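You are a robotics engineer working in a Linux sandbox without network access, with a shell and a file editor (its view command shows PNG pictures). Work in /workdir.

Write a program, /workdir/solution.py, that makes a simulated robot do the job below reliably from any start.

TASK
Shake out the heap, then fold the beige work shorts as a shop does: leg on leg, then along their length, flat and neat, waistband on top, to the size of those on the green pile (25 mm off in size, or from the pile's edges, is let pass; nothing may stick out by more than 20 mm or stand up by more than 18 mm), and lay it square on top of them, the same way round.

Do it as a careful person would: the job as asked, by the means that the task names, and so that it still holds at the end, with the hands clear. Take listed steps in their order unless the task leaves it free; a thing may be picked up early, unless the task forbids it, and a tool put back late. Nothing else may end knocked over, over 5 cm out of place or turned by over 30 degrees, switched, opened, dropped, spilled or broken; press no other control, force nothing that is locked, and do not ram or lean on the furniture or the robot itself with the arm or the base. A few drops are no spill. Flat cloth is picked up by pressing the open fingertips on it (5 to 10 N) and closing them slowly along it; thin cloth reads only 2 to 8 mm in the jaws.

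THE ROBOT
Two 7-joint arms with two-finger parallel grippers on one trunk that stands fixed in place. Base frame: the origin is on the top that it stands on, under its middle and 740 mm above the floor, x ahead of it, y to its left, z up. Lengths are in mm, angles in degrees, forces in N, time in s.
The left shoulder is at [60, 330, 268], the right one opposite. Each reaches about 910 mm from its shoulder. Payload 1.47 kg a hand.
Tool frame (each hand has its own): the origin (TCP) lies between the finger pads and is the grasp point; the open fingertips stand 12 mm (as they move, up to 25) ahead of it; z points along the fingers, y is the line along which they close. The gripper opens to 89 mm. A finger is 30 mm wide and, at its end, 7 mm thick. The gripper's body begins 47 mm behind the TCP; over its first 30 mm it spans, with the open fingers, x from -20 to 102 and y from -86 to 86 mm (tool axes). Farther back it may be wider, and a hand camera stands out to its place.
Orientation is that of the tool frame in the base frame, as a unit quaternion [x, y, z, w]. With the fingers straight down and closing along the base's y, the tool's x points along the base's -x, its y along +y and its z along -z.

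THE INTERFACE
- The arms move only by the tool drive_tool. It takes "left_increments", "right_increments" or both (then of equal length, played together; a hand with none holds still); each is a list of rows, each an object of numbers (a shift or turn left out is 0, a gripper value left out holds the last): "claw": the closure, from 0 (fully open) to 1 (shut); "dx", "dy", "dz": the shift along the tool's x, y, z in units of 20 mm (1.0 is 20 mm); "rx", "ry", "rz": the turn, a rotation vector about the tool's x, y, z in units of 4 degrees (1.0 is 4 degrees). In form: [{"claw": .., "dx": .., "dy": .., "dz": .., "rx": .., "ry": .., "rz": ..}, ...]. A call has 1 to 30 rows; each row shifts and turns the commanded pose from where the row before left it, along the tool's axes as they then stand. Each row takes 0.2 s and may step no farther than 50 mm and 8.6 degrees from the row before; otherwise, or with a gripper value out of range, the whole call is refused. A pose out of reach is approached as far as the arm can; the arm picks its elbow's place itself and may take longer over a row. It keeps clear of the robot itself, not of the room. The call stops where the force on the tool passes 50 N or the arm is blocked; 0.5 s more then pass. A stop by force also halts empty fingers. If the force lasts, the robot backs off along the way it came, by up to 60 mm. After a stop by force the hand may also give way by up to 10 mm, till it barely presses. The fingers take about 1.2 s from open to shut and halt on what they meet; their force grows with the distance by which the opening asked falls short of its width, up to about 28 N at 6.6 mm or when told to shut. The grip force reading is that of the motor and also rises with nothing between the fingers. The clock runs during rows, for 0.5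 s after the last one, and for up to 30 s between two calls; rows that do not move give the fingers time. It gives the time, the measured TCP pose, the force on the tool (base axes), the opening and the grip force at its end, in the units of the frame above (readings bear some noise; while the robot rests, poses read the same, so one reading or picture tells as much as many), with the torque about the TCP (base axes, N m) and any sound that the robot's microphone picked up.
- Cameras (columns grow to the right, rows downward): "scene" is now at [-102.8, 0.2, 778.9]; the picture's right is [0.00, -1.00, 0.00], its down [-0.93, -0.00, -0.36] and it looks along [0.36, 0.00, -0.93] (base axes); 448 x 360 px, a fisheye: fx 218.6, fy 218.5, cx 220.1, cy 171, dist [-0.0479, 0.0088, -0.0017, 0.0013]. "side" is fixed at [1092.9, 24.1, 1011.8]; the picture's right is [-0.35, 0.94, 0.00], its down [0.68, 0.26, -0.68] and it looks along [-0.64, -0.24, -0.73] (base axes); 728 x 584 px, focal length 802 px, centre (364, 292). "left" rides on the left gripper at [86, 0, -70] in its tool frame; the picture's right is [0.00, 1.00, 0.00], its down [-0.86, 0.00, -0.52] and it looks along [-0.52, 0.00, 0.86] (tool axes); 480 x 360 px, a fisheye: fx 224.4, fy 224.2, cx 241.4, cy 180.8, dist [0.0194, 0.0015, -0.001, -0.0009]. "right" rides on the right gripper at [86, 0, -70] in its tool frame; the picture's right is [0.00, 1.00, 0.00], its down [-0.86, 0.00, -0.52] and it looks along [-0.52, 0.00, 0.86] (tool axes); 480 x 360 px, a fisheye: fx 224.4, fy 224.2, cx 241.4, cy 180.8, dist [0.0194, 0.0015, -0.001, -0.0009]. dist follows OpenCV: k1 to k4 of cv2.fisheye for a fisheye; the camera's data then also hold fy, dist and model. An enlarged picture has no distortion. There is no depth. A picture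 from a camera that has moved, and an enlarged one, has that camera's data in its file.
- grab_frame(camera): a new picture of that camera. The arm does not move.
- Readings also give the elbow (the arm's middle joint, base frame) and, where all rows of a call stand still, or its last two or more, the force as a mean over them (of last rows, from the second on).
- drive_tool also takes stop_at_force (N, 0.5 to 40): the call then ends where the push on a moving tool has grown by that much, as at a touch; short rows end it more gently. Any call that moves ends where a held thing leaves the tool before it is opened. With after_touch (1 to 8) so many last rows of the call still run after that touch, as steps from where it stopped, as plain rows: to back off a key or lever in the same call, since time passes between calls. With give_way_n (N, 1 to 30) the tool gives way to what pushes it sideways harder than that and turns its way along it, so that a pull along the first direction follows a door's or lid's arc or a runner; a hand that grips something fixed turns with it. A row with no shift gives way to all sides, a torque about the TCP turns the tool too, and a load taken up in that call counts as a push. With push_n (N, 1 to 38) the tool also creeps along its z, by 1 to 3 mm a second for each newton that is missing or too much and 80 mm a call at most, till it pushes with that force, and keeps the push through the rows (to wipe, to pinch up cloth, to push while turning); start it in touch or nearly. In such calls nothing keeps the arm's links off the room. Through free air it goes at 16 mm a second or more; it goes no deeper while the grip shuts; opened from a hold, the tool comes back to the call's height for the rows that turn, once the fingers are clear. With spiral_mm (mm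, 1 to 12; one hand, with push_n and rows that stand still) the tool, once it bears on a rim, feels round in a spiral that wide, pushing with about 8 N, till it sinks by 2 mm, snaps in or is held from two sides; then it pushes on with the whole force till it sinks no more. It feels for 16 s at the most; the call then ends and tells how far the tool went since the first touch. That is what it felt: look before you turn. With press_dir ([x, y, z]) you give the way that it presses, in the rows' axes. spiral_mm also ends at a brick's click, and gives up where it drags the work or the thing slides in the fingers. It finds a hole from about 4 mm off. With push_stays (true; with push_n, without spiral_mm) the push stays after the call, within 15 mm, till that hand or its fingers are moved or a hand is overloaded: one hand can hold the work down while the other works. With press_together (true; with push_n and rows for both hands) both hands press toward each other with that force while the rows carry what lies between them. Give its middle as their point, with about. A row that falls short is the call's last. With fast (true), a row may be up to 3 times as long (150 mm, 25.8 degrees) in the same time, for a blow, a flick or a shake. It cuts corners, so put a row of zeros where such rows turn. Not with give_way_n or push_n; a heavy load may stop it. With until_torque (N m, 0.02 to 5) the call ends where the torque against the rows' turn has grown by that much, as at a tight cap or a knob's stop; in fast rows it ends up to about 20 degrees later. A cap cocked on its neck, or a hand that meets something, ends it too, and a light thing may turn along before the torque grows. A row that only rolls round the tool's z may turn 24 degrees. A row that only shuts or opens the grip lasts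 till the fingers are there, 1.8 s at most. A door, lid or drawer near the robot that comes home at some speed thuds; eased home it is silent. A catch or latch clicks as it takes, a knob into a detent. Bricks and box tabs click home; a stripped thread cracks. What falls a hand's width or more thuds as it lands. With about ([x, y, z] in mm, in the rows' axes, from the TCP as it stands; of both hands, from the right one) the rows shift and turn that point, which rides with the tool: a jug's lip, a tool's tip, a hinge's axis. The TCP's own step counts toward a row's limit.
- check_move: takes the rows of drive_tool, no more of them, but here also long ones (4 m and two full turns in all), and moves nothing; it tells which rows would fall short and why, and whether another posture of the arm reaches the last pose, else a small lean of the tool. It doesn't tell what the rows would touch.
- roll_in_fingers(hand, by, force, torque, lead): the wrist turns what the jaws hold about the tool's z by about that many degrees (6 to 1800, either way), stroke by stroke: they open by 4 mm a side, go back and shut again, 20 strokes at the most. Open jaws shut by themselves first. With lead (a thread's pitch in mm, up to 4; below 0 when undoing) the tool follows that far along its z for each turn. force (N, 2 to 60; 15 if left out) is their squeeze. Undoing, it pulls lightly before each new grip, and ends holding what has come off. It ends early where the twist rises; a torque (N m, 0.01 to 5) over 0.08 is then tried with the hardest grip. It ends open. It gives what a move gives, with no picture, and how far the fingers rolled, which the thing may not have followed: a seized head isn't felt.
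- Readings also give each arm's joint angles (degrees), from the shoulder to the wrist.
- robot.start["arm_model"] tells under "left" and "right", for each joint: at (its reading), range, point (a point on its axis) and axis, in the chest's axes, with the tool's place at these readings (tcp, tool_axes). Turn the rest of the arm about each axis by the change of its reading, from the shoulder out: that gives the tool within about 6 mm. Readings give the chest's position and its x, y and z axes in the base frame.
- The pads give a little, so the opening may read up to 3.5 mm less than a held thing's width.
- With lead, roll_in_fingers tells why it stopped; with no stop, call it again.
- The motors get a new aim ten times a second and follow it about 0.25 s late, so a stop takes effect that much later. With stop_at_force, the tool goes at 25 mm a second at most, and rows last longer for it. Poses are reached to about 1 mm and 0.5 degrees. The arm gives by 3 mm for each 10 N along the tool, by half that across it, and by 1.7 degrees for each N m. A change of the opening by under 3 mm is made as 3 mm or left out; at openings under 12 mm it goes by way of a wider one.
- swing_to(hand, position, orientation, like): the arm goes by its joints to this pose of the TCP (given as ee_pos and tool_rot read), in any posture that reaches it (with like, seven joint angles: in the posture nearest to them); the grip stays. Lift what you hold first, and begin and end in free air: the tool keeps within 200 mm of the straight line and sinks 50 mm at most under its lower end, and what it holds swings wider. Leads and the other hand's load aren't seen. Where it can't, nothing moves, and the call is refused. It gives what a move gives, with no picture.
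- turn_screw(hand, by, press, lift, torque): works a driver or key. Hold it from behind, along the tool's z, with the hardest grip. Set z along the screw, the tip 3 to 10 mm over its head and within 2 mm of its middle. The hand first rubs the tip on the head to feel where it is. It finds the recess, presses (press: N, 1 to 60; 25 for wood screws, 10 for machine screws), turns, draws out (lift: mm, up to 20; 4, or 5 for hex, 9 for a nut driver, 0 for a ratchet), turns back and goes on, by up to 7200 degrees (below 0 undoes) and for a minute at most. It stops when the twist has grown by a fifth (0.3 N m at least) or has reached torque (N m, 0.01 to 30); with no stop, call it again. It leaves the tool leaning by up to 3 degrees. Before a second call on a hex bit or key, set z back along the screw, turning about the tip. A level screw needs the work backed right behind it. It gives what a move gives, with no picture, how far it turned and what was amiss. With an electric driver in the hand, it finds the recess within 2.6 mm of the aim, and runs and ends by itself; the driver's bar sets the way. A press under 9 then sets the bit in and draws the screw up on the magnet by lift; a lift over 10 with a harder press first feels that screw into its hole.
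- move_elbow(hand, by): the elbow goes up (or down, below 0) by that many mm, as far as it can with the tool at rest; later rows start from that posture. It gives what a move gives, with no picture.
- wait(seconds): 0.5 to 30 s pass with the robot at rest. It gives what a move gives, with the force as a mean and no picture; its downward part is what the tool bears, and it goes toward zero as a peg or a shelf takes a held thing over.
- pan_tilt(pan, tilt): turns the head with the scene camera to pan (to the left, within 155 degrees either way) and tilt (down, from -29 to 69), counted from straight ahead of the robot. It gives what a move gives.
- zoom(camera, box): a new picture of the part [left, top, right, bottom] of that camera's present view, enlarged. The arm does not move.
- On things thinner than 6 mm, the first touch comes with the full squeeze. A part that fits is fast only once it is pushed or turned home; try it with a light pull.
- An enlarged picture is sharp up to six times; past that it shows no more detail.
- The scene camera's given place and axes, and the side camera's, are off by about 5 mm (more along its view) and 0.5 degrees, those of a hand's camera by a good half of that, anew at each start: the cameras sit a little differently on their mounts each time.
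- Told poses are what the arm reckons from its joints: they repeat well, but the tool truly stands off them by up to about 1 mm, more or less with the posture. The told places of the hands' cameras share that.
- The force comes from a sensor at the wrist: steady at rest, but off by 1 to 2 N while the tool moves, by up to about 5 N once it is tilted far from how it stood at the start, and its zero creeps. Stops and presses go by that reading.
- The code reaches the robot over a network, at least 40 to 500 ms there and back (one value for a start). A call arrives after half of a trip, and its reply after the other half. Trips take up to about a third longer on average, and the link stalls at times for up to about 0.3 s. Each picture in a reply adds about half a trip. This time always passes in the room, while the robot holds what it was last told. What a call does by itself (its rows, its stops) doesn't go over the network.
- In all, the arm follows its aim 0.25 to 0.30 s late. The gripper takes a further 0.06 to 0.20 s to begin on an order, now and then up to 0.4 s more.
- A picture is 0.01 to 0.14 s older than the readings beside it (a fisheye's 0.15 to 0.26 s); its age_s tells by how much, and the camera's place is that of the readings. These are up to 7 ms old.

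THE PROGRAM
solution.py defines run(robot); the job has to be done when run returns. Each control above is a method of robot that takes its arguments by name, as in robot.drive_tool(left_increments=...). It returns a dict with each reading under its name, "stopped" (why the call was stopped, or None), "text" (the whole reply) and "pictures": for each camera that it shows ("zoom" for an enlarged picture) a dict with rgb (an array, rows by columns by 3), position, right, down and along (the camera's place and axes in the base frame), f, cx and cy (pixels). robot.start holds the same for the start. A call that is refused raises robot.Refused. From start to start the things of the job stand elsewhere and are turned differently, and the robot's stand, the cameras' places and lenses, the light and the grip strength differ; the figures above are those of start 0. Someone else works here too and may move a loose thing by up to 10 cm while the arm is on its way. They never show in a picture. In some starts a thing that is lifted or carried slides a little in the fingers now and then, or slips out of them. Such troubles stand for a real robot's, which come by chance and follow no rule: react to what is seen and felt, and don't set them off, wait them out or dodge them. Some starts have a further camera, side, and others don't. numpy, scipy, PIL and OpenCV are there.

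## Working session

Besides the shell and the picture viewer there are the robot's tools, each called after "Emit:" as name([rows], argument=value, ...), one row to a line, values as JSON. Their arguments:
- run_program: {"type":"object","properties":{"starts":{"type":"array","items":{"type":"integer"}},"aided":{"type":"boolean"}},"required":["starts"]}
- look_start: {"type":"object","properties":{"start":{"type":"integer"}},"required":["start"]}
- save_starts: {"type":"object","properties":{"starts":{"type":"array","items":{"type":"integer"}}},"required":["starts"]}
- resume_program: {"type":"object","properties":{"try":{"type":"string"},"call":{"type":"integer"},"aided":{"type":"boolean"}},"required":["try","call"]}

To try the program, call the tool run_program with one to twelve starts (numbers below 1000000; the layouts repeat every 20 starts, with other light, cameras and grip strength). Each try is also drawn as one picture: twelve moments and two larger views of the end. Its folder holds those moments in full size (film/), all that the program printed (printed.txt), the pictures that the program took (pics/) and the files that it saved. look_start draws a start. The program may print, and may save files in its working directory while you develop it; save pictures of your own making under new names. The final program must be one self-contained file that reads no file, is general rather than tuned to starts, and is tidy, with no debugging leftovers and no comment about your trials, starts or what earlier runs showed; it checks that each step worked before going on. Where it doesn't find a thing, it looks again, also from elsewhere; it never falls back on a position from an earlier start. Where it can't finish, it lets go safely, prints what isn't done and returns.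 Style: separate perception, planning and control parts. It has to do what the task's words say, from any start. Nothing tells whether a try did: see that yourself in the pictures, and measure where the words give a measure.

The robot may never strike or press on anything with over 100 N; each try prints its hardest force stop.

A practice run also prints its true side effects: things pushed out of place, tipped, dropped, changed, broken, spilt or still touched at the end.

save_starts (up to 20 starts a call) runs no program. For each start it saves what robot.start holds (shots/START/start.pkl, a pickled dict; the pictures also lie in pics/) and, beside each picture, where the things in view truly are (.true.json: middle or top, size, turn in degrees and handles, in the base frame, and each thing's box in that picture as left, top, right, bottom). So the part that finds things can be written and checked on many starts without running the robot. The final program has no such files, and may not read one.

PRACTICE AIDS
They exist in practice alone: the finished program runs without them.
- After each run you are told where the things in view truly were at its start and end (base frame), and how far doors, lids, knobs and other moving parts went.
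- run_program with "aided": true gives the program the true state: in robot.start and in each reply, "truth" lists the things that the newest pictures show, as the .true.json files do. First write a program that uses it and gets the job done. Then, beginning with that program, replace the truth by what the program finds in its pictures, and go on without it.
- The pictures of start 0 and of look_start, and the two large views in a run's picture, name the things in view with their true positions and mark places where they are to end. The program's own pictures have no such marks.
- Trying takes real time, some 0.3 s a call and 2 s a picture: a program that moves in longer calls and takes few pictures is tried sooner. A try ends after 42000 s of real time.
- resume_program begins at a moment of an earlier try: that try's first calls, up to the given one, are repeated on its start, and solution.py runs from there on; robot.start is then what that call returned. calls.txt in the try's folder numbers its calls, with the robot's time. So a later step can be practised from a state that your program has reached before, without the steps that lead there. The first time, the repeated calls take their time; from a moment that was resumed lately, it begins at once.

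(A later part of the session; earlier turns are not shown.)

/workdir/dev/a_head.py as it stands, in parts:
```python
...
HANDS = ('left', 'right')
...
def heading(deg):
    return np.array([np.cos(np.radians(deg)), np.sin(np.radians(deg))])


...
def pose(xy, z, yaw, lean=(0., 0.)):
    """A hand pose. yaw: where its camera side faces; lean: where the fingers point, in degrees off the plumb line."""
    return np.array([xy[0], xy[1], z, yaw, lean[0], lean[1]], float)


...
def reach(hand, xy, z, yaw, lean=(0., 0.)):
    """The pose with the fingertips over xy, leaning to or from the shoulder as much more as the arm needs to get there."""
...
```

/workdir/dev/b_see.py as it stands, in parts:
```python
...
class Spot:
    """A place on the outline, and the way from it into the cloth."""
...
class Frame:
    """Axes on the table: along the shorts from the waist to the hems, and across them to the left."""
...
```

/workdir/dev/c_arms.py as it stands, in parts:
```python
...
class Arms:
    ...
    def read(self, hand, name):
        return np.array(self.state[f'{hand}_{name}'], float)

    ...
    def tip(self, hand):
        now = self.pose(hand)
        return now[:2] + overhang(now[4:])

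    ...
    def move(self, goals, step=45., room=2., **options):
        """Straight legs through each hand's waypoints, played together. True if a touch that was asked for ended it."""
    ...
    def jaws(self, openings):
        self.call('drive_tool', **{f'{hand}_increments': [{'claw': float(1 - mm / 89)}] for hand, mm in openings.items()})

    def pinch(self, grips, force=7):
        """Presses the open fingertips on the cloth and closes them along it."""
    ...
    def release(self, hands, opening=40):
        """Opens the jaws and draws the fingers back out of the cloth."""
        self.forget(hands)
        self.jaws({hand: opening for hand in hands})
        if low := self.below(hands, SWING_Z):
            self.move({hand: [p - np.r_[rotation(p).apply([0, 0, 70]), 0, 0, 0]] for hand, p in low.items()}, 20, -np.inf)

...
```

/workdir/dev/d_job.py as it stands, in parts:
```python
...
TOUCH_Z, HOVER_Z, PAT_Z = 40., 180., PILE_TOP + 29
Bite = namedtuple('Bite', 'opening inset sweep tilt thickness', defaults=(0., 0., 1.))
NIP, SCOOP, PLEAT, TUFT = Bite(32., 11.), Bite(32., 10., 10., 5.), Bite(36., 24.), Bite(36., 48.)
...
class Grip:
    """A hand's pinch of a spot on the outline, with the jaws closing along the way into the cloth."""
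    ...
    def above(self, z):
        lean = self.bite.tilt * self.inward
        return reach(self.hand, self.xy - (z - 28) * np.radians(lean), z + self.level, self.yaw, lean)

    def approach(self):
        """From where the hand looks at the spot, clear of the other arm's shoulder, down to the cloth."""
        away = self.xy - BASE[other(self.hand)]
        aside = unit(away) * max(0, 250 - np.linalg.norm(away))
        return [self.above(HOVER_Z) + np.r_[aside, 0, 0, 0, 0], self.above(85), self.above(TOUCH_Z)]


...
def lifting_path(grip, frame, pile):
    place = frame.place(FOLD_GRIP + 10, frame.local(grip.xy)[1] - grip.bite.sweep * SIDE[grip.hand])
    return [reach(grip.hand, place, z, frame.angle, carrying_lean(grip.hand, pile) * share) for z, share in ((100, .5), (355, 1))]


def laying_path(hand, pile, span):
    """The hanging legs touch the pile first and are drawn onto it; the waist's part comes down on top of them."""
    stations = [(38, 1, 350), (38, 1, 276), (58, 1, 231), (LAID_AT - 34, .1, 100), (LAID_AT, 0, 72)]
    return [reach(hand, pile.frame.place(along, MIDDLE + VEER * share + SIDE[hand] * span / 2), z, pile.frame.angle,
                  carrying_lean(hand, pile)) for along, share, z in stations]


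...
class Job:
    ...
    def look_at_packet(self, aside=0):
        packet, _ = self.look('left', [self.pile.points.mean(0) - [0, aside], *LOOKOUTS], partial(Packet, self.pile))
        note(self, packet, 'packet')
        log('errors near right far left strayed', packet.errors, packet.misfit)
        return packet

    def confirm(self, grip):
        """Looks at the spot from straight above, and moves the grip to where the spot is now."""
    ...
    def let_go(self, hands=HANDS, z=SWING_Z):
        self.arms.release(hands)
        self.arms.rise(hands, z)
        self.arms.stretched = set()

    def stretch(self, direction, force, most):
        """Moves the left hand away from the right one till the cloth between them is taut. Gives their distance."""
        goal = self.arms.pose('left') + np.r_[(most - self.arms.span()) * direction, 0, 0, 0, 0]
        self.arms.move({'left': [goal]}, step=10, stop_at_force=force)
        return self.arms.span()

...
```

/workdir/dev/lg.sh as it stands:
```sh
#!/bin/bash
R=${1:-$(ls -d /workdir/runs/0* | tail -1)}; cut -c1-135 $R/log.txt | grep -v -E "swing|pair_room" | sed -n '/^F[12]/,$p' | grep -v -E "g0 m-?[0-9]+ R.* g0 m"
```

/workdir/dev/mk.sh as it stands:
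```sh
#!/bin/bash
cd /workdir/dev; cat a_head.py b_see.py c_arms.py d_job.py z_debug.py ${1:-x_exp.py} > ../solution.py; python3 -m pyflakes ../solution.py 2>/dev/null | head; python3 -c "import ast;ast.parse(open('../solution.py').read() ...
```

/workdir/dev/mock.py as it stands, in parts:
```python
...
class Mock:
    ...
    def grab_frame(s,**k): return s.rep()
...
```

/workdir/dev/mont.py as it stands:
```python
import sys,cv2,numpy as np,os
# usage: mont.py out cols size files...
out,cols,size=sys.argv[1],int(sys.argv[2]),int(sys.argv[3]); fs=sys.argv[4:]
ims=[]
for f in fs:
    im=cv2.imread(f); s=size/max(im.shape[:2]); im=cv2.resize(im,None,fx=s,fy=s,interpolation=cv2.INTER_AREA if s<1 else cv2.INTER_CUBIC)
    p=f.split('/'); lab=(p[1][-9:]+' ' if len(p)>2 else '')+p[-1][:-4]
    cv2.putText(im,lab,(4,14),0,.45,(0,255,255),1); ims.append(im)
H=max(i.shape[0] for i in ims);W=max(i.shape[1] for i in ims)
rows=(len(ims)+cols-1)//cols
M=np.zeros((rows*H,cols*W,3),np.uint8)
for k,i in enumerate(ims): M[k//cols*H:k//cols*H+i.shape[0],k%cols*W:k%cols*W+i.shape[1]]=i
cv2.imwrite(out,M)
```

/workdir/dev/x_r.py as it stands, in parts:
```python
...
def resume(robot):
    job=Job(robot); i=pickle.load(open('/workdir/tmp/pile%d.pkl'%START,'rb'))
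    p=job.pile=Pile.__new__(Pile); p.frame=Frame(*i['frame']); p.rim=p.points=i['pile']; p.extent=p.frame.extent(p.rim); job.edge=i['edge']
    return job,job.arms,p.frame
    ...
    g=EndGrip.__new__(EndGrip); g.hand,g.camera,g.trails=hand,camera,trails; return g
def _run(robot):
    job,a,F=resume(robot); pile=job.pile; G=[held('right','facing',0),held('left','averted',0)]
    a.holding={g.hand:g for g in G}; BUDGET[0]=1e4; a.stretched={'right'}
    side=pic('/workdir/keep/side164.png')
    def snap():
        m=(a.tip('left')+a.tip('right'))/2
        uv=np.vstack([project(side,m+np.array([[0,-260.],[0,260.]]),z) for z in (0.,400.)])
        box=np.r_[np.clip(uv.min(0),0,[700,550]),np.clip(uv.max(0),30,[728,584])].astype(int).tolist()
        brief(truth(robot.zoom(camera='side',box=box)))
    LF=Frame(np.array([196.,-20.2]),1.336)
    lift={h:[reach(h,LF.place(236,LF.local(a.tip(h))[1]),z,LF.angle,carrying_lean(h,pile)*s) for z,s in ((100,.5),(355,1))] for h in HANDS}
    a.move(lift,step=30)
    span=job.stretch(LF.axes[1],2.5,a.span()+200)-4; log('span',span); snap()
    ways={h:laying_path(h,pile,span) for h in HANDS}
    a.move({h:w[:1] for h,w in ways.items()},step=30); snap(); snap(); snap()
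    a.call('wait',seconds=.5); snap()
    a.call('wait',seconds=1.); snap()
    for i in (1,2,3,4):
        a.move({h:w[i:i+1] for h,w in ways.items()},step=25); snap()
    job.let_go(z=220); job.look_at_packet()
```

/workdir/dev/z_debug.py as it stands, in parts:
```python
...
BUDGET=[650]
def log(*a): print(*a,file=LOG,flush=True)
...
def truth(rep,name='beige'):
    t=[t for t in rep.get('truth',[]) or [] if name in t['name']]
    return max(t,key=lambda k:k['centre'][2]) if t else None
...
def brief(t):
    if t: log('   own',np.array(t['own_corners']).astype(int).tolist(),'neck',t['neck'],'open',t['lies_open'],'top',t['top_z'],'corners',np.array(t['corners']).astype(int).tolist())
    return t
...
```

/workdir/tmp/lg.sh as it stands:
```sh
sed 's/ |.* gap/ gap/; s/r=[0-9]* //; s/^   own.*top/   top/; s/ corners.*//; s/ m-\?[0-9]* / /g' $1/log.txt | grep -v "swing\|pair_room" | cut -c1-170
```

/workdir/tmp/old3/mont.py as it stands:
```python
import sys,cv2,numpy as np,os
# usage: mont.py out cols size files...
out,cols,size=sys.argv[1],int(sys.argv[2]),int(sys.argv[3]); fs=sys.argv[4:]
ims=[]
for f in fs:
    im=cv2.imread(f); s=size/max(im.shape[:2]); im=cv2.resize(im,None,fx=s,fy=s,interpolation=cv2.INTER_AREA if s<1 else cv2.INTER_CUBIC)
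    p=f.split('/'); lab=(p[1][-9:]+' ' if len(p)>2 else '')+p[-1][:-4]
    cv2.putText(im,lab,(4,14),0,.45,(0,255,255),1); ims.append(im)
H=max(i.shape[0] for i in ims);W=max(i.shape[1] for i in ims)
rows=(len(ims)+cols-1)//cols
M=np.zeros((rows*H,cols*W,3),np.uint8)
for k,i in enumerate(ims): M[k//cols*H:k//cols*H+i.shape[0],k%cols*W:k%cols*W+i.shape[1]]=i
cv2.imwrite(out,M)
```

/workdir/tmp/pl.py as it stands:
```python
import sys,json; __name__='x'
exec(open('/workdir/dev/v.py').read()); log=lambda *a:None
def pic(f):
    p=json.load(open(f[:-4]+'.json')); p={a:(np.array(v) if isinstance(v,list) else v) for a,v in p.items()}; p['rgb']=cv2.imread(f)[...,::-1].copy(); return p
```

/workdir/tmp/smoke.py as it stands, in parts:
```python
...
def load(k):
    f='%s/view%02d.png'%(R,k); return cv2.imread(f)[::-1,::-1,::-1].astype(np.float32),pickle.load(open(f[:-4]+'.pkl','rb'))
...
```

View /workdir/tmp/m.png

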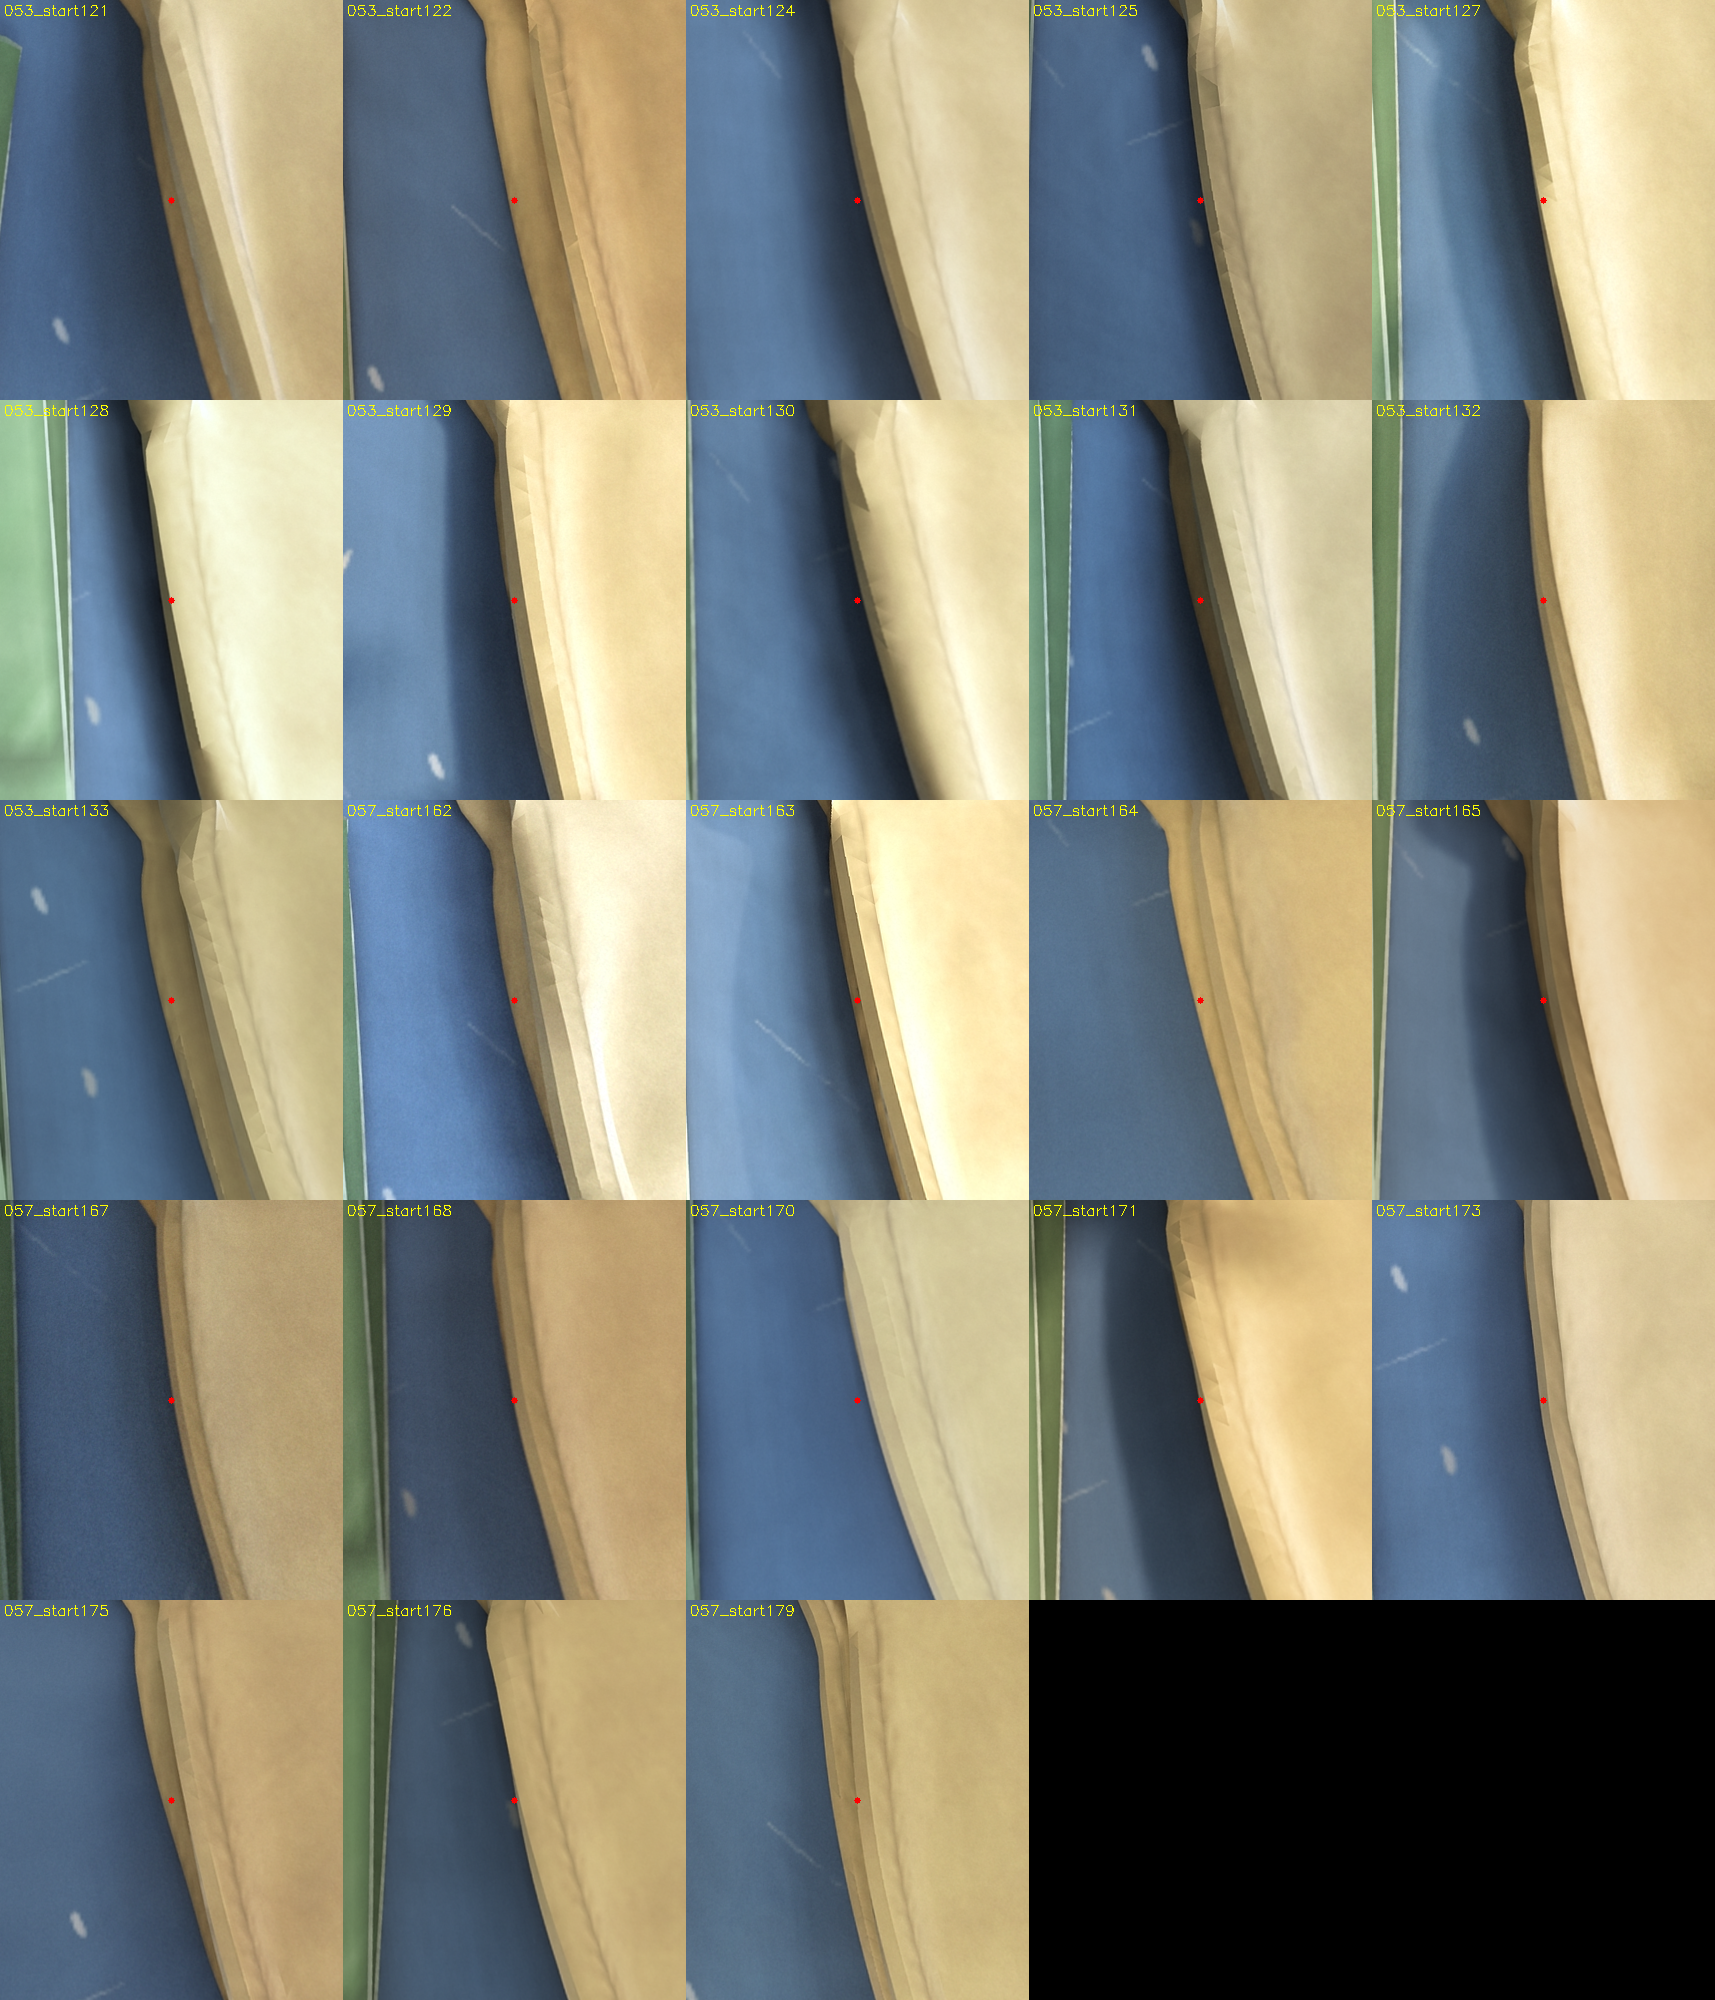

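```bash
cd /workdir; python3 - <<'E'
s=open('dev/x_r.py').read()
s=s[:s.index('def _run')]+'''def _run(robot):
    job,a,F=resume(robot); pile=job.pile; BUDGET[0]=1e4; a.stretched={'right'}
    LF=Frame(np.array([196.,-20.2]),1.336)
    o=43.5; B=Bite(o,o/2-7,o/2-2,10.,3.3)
    G=[Grip('right',Spot(np.array([421.6,-17.]),heading(91.5)),SCOOP),Grip('left',Spot(np.array([416.,244.4]),heading(-76)),B)]
    a.holding={g.hand:g for g in G}
    def snap():
        brief(truth(robot.grab_frame(camera='left')))
    for k in range(2):
        down=a.pose('left')
        for z,lean in ((70,-20),(100,-25)):
            a.move({'left':[reach('left',a.tip('left'),z,down[3],(0,lean))]},step=30); snap()
        if k: break
        g=G[1]
        a.move({'left':[g.above(TOUCH_Z)]},step=20); snap()
        a.release(['left']); a.move({'left':g.approach()[:1]}); a.jaws({'left':70}); job.confirm(g); a.pinch([g])
    lift={g.hand:lifting_path(g,LF,pile) for g in G}
    a.move(lift,step=30)
    span=job.stretch(LF.axes[1],2.5,a.span()+200)-4; log('span',span); snap()
    ways={h:laying_path(h,pile,span) for h in HANDS}
    a.move({h:w[:1] for h,w in ways.items()},step=30)
    a.move({h:w[1:] for h,w in ways.items()},step=25)
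    job.let_go(z=220); job.look_at_packet()
'''
open('dev/x_r.py','w').write(s)
E
dev/mk.sh x_r.py; sed -n 1,110p dev/a_head.py
```

```text
"""Shakes out the beige shorts, folds them leg on leg and across, and lays them on the green pile.

One hand takes an end of the waistband, shakes the shorts and trails them over the table till the other end shows.
Both hands then stretch the waistband, shake again and draw the shorts flat. The right half is turned onto the left one,
and the second fold forms as the halved shorts are laid on the pile, where they are patted flat and measured.
Lengths are in mm and angles in degrees, in the robot's base frame.
"""
from collections import namedtuple
from contextlib import suppress
from functools import partial

import cv2
import numpy as np
from scipy import ndimage as ndi
from scipy.spatial.distance import cdist
from scipy.spatial.transform import Rotation as Rot

# ---------------------------------------------------------------- geometry and kinematics

HANDS = ('left', 'right')
BASE = {'left': np.array([60., 330.]), 'right': np.array([60., -330.])}  # below the shoulders
WALL_Y = -480.     # the arms stay on this side of the wall
FINGERTIP = 25.    # from the TCP to the shut fingertips
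MOST_TWIST = 157.  # of a hand against its arm
HAND_OUTLINE = np.array([[0, 86, -60], [0, -86, -60], [115, 25, -70], [115, -25, -70]])
RADII = (50, 8)    # round the points of an arm's links and of its hand
SWIVELS = {'left': range(-32, 33, 8), 'right': range(-8, 57, 8), 'stretched': range(-32, 33, 8)}
SEEDS = {'left': [11, -25, 0, 115, 0, 90, 0], 'right': [-60, -40, 55, 110, 32, 96, 0], 'stretched': [30, 15, 0, 80, 0, 90, 0]}


class Setback(Exception):
    """A step did not go as it should."""


class Refusal(Setback):
    """The robot would not begin a step."""


class Miss(Setback):
    """The cloth does not come up between the fingers at this place."""


class Flaw(Exception):
    """The shorts lie folded on the pile, but not as they should."""


def other(hand):
    return HANDS[hand == 'left']


def unit(v):
    v = np.asarray(v, float)
    return v / (np.linalg.norm(v, axis=-1, keepdims=True) + 1e-9)


def heading(deg):
    return np.array([np.cos(np.radians(deg)), np.sin(np.radians(deg))])


def bearing(v):
    return np.degrees(np.arctan2(v[1], v[0]))


def left_of(v):
    return np.stack([-v[..., 1], v[..., 0]], -1)


def near_angle(angle, to, period=360.):
    return to + (angle - to + period / 2) % period - period / 2


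def pose(xy, z, yaw, lean=(0., 0.)):
    """A hand pose. yaw: where its camera side faces; lean: where the fingers point, in degrees off the plumb line."""
    return np.array([xy[0], xy[1], z, yaw, lean[0], lean[1]], float)


def overhang(lean):
    """From the TCP to the shut fingertips, as seen from above."""
    return FINGERTIP * np.sin(np.radians(np.linalg.norm(lean))) * unit(lean)


def reach(hand, xy, z, yaw, lean=(0., 0.)):
    """The pose with the fingertips over xy, leaning to or from the shoulder as much more as the arm needs to get there."""
    out = np.asarray(xy, float) - BASE[hand]
    given = np.dot(lean, unit(out))
    extra = np.array(sorted(np.arange(-45., 91 - given), key=abs))
    sin, cos = np.sin(np.radians(given + extra)), np.cos(np.radians(given + extra))
    wrist = np.hypot(np.linalg.norm(out) - (247 + FINGERTIP) * sin - 76 * cos, z - 268 + 247 * cos - 76 * sin)
    strain = np.maximum(0, np.maximum(wrist - 612, 200 - wrist))
    lean = lean + extra[np.argmin(strain)] * unit(out)
    return pose(xy - overhang(lean), z, np.clip(yaw, bearing(out) - MOST_TWIST, bearing(out) + MOST_TWIST), lean)


def rotation(p):
    upright = Rot.from_euler('ZY', [p[3] + 180, 180], degrees=True)
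    return Rot.from_rotvec([p[5], -p[4], 0], degrees=True) * upright


def pose_of(position, quaternion, yaw_near):
    turn = Rot.from_quat(quaternion)
    finger = turn.apply([0, 0, 1])
    lean = unit(finger[:2]) * np.degrees(np.arccos(np.clip(-finger[2], -1, 1)))
    side = (Rot.from_rotvec([-lean[1], lean[0], 0], degrees=True) * turn).apply([1, 0, 0])
    return pose(position, position[2], near_angle(bearing(side), yaw_near), lean)


def sample(ways, step, turn):
    """Cuts the hands' waypoints into equally many short steps."""
    paths = {hand: [] for hand in ways}
    for i in range(1, len(next(iter(ways.values())))):
```

Emit:
resume_program(try="057_start164", call=117, aided=true)

```text
start 164: the program ran to its end; ended at 253 s after 33 calls; force stops 0; side effects: none; picture: runs/059_start164/film.png
truly, at the start (base frame, mm): beige work shorts middle [516.0, -270.0, 30.0], its own corners (two of the hem, then the upper outer ends) [[565.0, -280.0, 1.0], [564.0, -168.0, 1.0], [449.0, -142.0, 4.0], [419.0, -283.0, 3.0]], the middle of its top edge [495.0, -188.0, 1.0], 19% lying open
truly, at the end (base frame, mm): beige work shorts middle [477.0, 491.0, 46.0], its own corners (two of the hem, then the upper outer ends) [[416.0, 637.0, 34.0], [369.0, 636.0, 38.0], [366.0, 552.0, 41.0], [332.0, 507.0, 50.0]], the middle of its top edge [363.0, 366.0, 33.0], 30% lying open
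```

```bash
cd /workdir; sh tmp/lg.sh runs/059_start164; grep own runs/059_start164/log.txt | cut -c1-100; python3 dev/mont.py tmp/m.png 4 450 $(ls runs/059_start164/pics/*.png | head -12)
```

```text
t=204.8 drive L[425, 220, 71, 14, 0, -20] F[ 0.2 -0.2 -0.7] w7.5 g19 R[421, 1, 31, 2, 0, 5] F[ 0.5 -0.7  0. ] w2.4 g27  gap 87
   top 74.0
t=205.9 drive L[425, 221, 99, 14, 0, -25] F[ 0.2 -1.5 -1.2] w2.7 g6 R[421, 1, 32, 2, 0, 5] F[0.5 0.5 0.4] w2.4 g27  gap 113
   top 99.0
t=207.6 drive L[418, 235, 40, 14, 3, -10] F[-0.1 -5.2  0.4] w3.3 g8 R[421, 3, 32, 2, 0, 5] F[0.4 4.3 0.3] w2.4 g27  gap 66
   top 41.0
t=209.8 drive L[418, 234, 40, 14, 3, -10] F[ 0.1  0.  -0.1] w39.9 g0 R[421, 1, 32, 2, 0, 5] F[ 0.6 -0.2  0.2] w2.4 g27  gap 68
t=211.2 drive L[415, 249, 109, 14, 2, -10] F[0.5 0.  0.1] w39.9 g0 R[421, 1, 32, 2, 0, 5] F[ 0.6 -0.3  0.1] w2.4 g26  gap 112
t=212.3 drive L[412, 260, 180, 14, 2, -10] F[ 0.3 -0.1 -0.5] w39.9 g0 R[421, 1, 32, 2, 0, 5] F[ 0.6 -0.3  0.1] w2.4 g27  gap 154
t=213.8 drive L[412, 260, 180, 14, 2, -10] F[0.4 0.1 0.1] w69.9 g0 R[421, 1, 32, 2, 0, 5] F[ 0.6 -0.2  0.2] w2.4 g27  gap 154
confirm left [416.  244.4] [ 1.4 -5.7] 20
t=217.1 drive L[412, 260, 180, 14, 2, -10] F[ 0.6  0.  -0.1] w42.9 g0 R[421, 1, 32, 2, 0, 5] F[ 0.6 -0.2  0.2] w2.4 g27  gap 154
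t=218.8 drive L[419, 230, 39, 14, 2, -10] F[0.2 0.1 0.3] w42.9 g0 R[421, 1, 32, 2, 0, 5] F[ 0.4 -0.4  0.2] w2.4 g28  gap 64
t=222.4 drive L[426, 208, 28, 14, 3, -10] F[-0.2  2.4  6.6] w6.3 g14 R[421, 1, 32, 2, 0, 5] F[ 0.6 -0.3  0.1] w2.4 g27  gap 43
t=223.8 drive L[425, 208, 34, 14, 3, -10] F[0.9 0.  2. ] w3.9 g27 R[421, 1, 32, 2, 0, 5] F[ 0.7 -0.1  0.2] w2.4 g26  gap 43
t=225.0 drive L[427, 212, 70, 14, 0, -20] F[-0.1 -0.8 -1. ] w3.9 g27 R[421, 1, 32, 2, 0, 5] F[0.5 0.1 0.3] w2.4 g27  gap 80
   top 87.0
t=226.1 drive L[425, 212, 99, 14, 0, -25] F[ 0.6 -3.2 -2.3] w3.9 g27 R[421, 3, 33, 2, 0, 5] F[0.5 2.5 1. ] w2.4 g27  gap 105
   top 114.0
t=229.6 drive L[426, 216, 355, 1, 2, -25] F[ 0.4 -1.  -1.6] w3.9 g27 R[431, 0, 353, 1, 0, 6] F[ 0.5  1.4 -1.5] w2.4 g27  gap 70
t=230.9 drive L[427, 222, 355, 1, 3, -25] F[ 0.1 -2.5 -1.4] w3.9 g27 R[430, 3, 353, 1, 0, 6] F[ 0.3  2.3 -1. ] w2.4 g27 stopped in row 2 (left hand): the force on the too
span 201.93030426158023
   top 369.0
t=234.5 drive L[353, 579, 350, 6, 2, -25] F[ 0.5 -0.1 -1.6] w3.9 g27 R[370, 353, 350, 5, 11, 31] F[ 0.4  0.2 -1.3] w2.4 g28  gap 113
t=238.3 drive L[545, 581, 73, 5, 3, -25] F[-0.8 -0.6  1.8] w3.9 g26 R[553, 355, 73, 5, 27, 45] F[-0.2  0.2 -0.4] w2.4 g27  gap 143
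t=239.8 drive L[545, 581, 73, 5, 3, -25] F[-0.7 -1.1  1.8] w39.9 g0 R[553, 355, 73, 5, 27, 45] F[0.3 0.  0.1] w40.5 g0  gap 143
t=241.4 drive L[541, 611, 136, 5, 3, -25] F[ 0.3 -0.2 -0.1] w39.9 g0 R[524, 307, 115, 6, 27, 45] F[ 0.3  0.1 -0.2] w40.5 g0  gap 203
t=243.8 drive L[542, 611, 220, 6, 0, 0] F[-0.1  0.3 -0.2] w39.9 g0 R[517, 298, 219, 5, 17, 23] F[ 0.4  0.1 -0.3] w40.5 g0  gap 166
t=251.5 drive L[359, 480, 490, 0, 15, 0] F[0.  0.2 0. ] w80.1 g0 R[251, -335, 850, 0, 70, 0] F[ 0.1 -0.1 -0.2] w40.5 g0  gap 436
VIEW 1 packet t=252
   top 90.0
errors near right far left strayed [-1.7  3.   3.5  6.6  0. ] 6.626651483718945
   own [[657, 267, 19], [656, 286, 8], [198, 159, 14], [206, 149, 26]] neck [209.0, -10.0, 7.0] open
   own [[646, 270, 19], [656, 285, 9], [198, 159, 14], [212, 158, 25]] neck [209.0, -8.0, 12.0] open
   own [[649, 271, 17], [658, 286, 7], [198, 159, 14], [213, 159, 25]] neck [210.0, -8.0, 11.0] open
   own [[642, 274, 13], [647, 290, 3], [199, 161, 14], [213, 159, 25]] neck [209.0, -7.0, 11.0] open
   own [[625, 281, 12], [628, 297, 3], [207, 172, 14], [221, 169, 25]] neck [209.0, 4.0, 12.0] open 
   own [[438, 273, 146], [405, 263, 133], [427, 189, 133], [369, 174, 162]] neck [405.0, 14.0, 140.0
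   own [[416, 637, 34], [369, 636, 38], [366, 552, 41], [332, 507, 50]] neck [363.0, 366.0, 33.0] op
```

View /workdir/tmp/m.png

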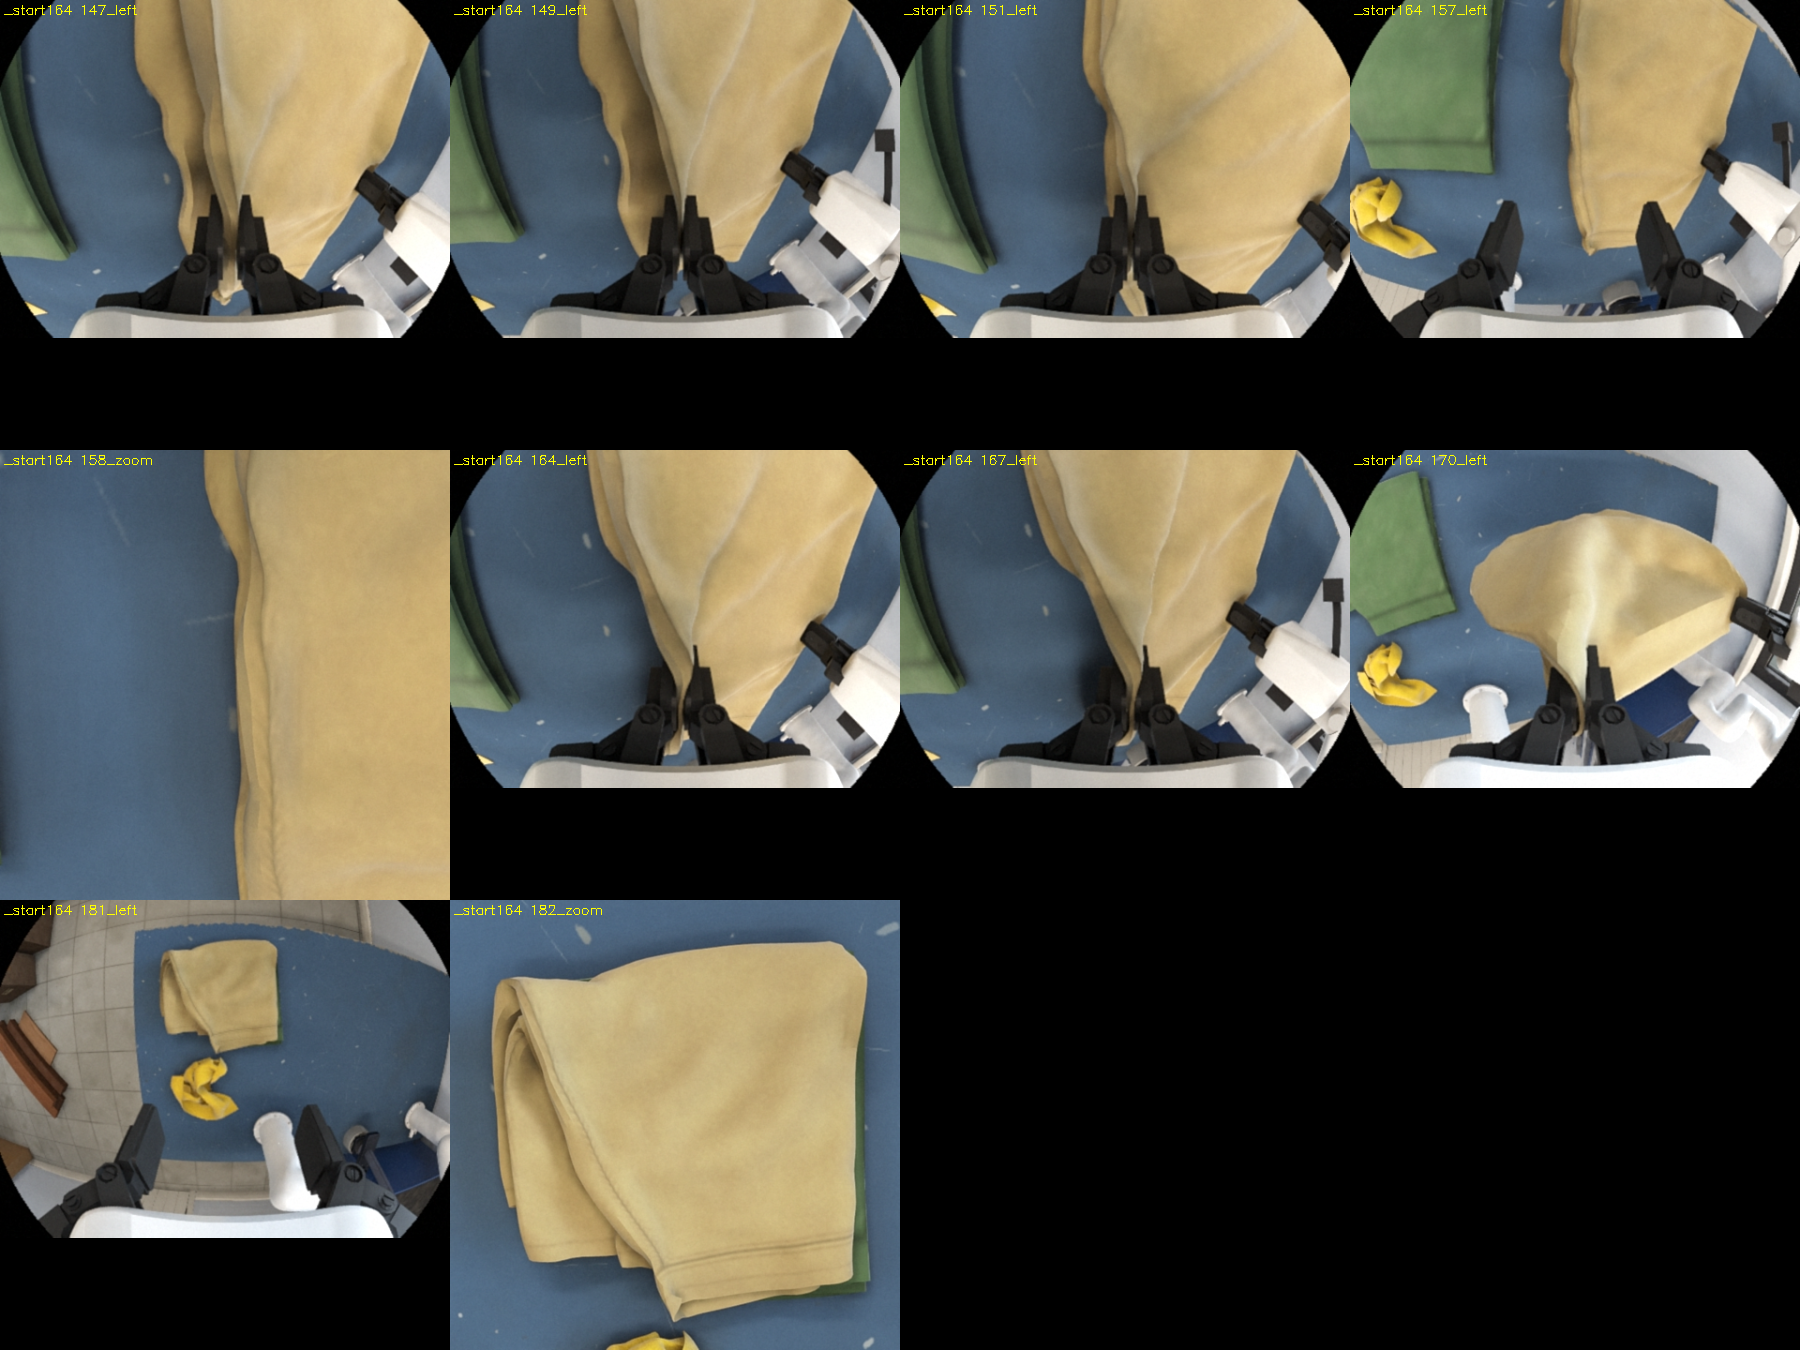

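```bash
cd /workdir; python3 - <<'E'
import pickle,glob,numpy as np
np.set_printoptions(precision=0,suppress=True,linewidth=200)
first=True
for r in sorted(glob.glob('runs/057_*')+glob.glob('runs/053_*')):
    f=sorted(glob.glob(r+'/view*.pkl'))
    if not f: continue
    i=pickle.load(open(f[-1],'rb'))
    if i['V']!='packet': continue
    if first: print(i['t']); print(i['green']); first=False
    o,a=i['frame']; A=np.array([[np.cos(np.radians(a)),np.sin(np.radians(a))],[-np.sin(np.radians(a)),np.cos(np.radians(a))]])
    t=i['t']; c=np.array(t['corners'])[:,:2]; g=i['green']
    print(r[5:],'size',t.get('size'),'centre',(np.array(t['centre'][:2])-o)@A.T,'sides',np.linalg.norm(c-np.roll(c,1,0),axis=1),'own',((np.array(t['own_corners'])[:,:2]-o)@A.T).ravel(),'G',g and g.get('size'),g and (np.array(g['centre'][:2])-o)@A.T)
E
cat shots/3/pics/000_scene.true.json | tr -d '\n ' | cut -c1-2500
```

```text
{'name': 'beige work shorts', 'centre': [404.0, 440.0, 42.0], 'corners': [[538.0, 575.0, 37.0], [354.0, 605.0, 34.0], [252.0, 318.0, 35.0], [505.0, 309.0, 47.0]], 'top_z': 63.0, 'own_corners': [[379.0, 595.0, 34.0], [350.0, 601.0, 45.0], [283.0, 517.0, 34.0], [270.0, 480.0, 50.0]], 'lies_open': 0.33, 'neck': [255.0, 326.0, 33.0]}
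{'name': 'folded green shorts', 'centre': [385.0, 450.0, 24.0], 'size': [317.0, 278.0, 16.0], 'yaw': 85.0, 'tilt': 0, 'foot_top_z': [16.0, 32.0]}
053_start121 size None centre [153. 146.] sides [268. 186. 305. 253.] own [109. 296.  80. 299.  24. 207.  15. 169.] G [317.0, 278.0, 16.0] [133. 153.]
053_start122 size None centre [154. 136.] sides [261. 258. 194. 301.] own [110. 253.  84. 300.  42. 214.  11. 169.] G [317.0, 278.0, 16.0] [136. 155.]
053_start124 size None centre [150. 130.] sides [237. 285. 209. 271.] own [ 94. 295.  56. 274.  23. 168.   2. 173.] G [317.0, 278.0, 16.0] [139. 150.]
053_start125 size None centre [150. 142.] sides [267. 205. 274. 235.] own [101. 303.  67. 288.  52. 225.   0. 179.] G [317.0, 278.0, 16.0] [139. 156.]
053_start127 size None centre [151. 131.] sides [270. 238. 212. 284.] own [ 90. 288.  59. 282.  19. 191.  10. 162.] G [317.0, 278.0, 16.0] [141. 153.]
053_start128 size None centre [138. 140.] sides [250. 275. 227. 241.] own [126. 303.  47. 259.  48. 205.  -7. 173.] G [317.0, 278.0, 16.0] [141. 150.]
053_start129 size None centre [151. 134.] sides [271. 256. 193. 269.] own [ 84. 279.  51. 270.  53. 180.   6. 175.] G [317.0, 278.0, 16.0] [146. 156.]
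053_start130 size None centre [145. 128.] sides [259. 276. 184. 288.] own [ 91. 283.  68. 286. -10. 167.   0. 168.] G [317.0, 278.0, 16.0] [143. 155.]
053_start131 size None centre [151. 130.] sides [264. 260. 199. 291.] own [ 98. 275.  68. 286.  10. 189.   8. 155.] G [317.0, 278.0, 16.0] [134. 157.]
053_start132 size None centre [149. 133.] sides [277. 170. 310. 229.] own [ 97. 301.  54. 265.  47. 185.   8. 178.] G [317.0, 278.0, 16.0] [136. 153.]
053_start133 size None centre [153. 130.] sides [251. 281. 199. 287.] own [105. 287.  65. 286.  30. 198.   9. 152.] G [317.0, 278.0, 16.0] [139. 160.]
057_start162 size None centre [150. 134.] sides [271. 262. 195. 284.] own [ 92. 276.  70. 285.  26. 188.   8. 179.] G [317.0, 278.0, 16.0] [140. 160.]
057_start163 size None centre [156. 137.] sides [263. 265. 203. 294.] own [ 99. 280.  66. 286.  16. 196.   7. 165.] G [317.0, 278.0, 16.0] [140. 156.]
057_start165 size None centre [149. 131.] sides [276. 247. 210. 277.] own [ 84. 281.  60. 277.  -8. 174.  10. 177.] G [317.0, 278.0, 16.0] [141. 159.]
057_start167 size None centre [154. 134.] sides [263. 262. 200. 280.] own [ 90. 288.  59. 278.  16. 194.   5. 174.] G [317.0, 278.0, 16.0] [142. 158.]
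057_start168 size None centre [153. 136.] sides [267. 253. 203. 282.] own [ 87. 289.  60. 285.   3. 191.   7. 171.] G [317.0, 278.0, 16.0] [138. 157.]
057_start170 size None centre [153. 129.] sides [265. 259. 198. 302.] own [110. 287.  73. 289.  -7. 170.   7. 160.] G [317.0, 278.0, 16.0] [132. 161.]
057_start171 size None centre [155. 134.] sides [255. 276. 202. 279.] own [ 99. 286.  58. 279.  14. 197.  12. 161.] G [317.0, 278.0, 16.0] [133. 156.]
057_start173 size None centre [155. 147.] sides [253. 256. 210. 285.] own [ 90. 301.  58. 299.  28. 214.  12. 183.] G [317.0, 278.0, 16.0] [140. 158.]
057_start175 size None centre [151. 139.] sides [254. 262. 212. 285.] own [ 88. 285.  52. 290.  20. 206.  15. 167.] G [317.0, 278.0, 16.0] [137. 153.]
057_start176 size None centre [153. 136.] sides [260. 203. 281. 264.] own [ 93. 290.  62. 284.  23. 197.  10. 172.] G [317.0, 278.0, 16.0] [136. 156.]
057_start179 size None centre [144. 141.] sides [260. 262. 216. 264.] own [ 95. 281.  52. 286.  44. 200.   2. 178.] G [317.0, 278.0, 16.0] [140. 155.]
{"time_s":0.0,"things":[{"name":"beigeworkshorts","centre":[380.0,-256.0,30.0],"corners":[[524.0,-245.0,10.0],[400.0,-124.0,10.0],[265.0,-179.0,10.0],[333.0,-374.0,1.0]],"top_z":111.0,"own_corners":[[428.0,-271.0,1.0],[439.0,-160.0,1.0],[328.0,-122.0,4.0],[282.0,-258.0,3.0]],"lies_open":0.19,"neck":[369.0,-172.0,1.0],"box":[224,98,284,150]}]}
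```

```bash
cd /workdir; cat tmp/fin.py; python3 tmp/fin.py runs/057_start16[23578] runs/057_start17*
```

```text
import sys; A=sys.argv[1:]
exec(open('/workdir/tmp/pl.py').read())
import os
np.set_printoptions(precision=0,suppress=True)
def looks(d):
    F=sorted([f for f in glob.glob(d+'/pics/*.png') if '/000_' not in f],key=lambda f:int(os.path.basename(f).split('_')[0])); G=[]
    for f in F:
        if 'zoom' in f: G[-1].append(f)
        else: G.append([f])
    return G
def zof(g): return json.load(open(g[0][:-4]+'.json'))['position'][2]
ims=[]
for d in A:
    G=[g for g in looks(d) if 'left' in g[0] and zof(g)>500 and json.load(open(g[0][:-4]+'.json'))['position'][1]>250]
    pile=Pile([pic(f) for f in G[0]])
    try: P=Packet(pile,[pic(f) for f in G[-1]])
    except Setback: continue
    e=P.extent-pile.extent; print(d[-3:],'err',e,'size',P.extent[2:]-P.extent[:2],'pile',pile.extent[2:]-pile.extent[:2])
    s=1.3; F=pile.frame; xy=F.origin+np.stack(np.meshgrid(np.arange(320,-50,-1/s),np.arange(340,-40,-1/s),indexing='ij'),-1)@F.axes
    im=np.dstack([at(P.view[...,k],xy) for k in (2,1,0)]).astype(np.uint8).copy()
    for l in F.local(pile.rim)[::3]: cv2.circle(im,(int((340-l[1])*s),int((320-l[0])*s)),1,(0,0,255),-1)
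    cv2.putText(im,d[-3:],(5,18),0,.6,(0,255,255),2); ims.append(im)
sheet(ims,4)
162 err [ -2.  -4.   1. -12.] size [278. 296.] pile [276. 304.]
163 err [-3.  1. 12. -6.] size [290. 295.] pile [274. 303.]
165 err [-8. -4.  7. -8.] size [288. 299.] pile [273. 303.]
167 err [-5.  1.  8. -2.] size [289. 301.] pile [275. 304.]
168 err [-3.  3. 10. -1.] size [287. 300.] pile [275. 304.]
170 err [  3. -11.  14. -10.] size [288. 307.] pile [277. 305.]
171 err [ 3. -2. 20.  0.] size [297. 312.] pile [281. 309.]
173 err [2. 6. 6. 8.] size [281. 308.] pile [278. 306.]
175 err [-1.  5.  4. -3.] size [280. 294.] pile [275. 302.]
176 err [ 4. -1. 10.  0.] size [284. 307.] pile [278. 306.]
179 err [-6.  5. -1. -7.] size [279. 289.] pile [273. 301.]
```

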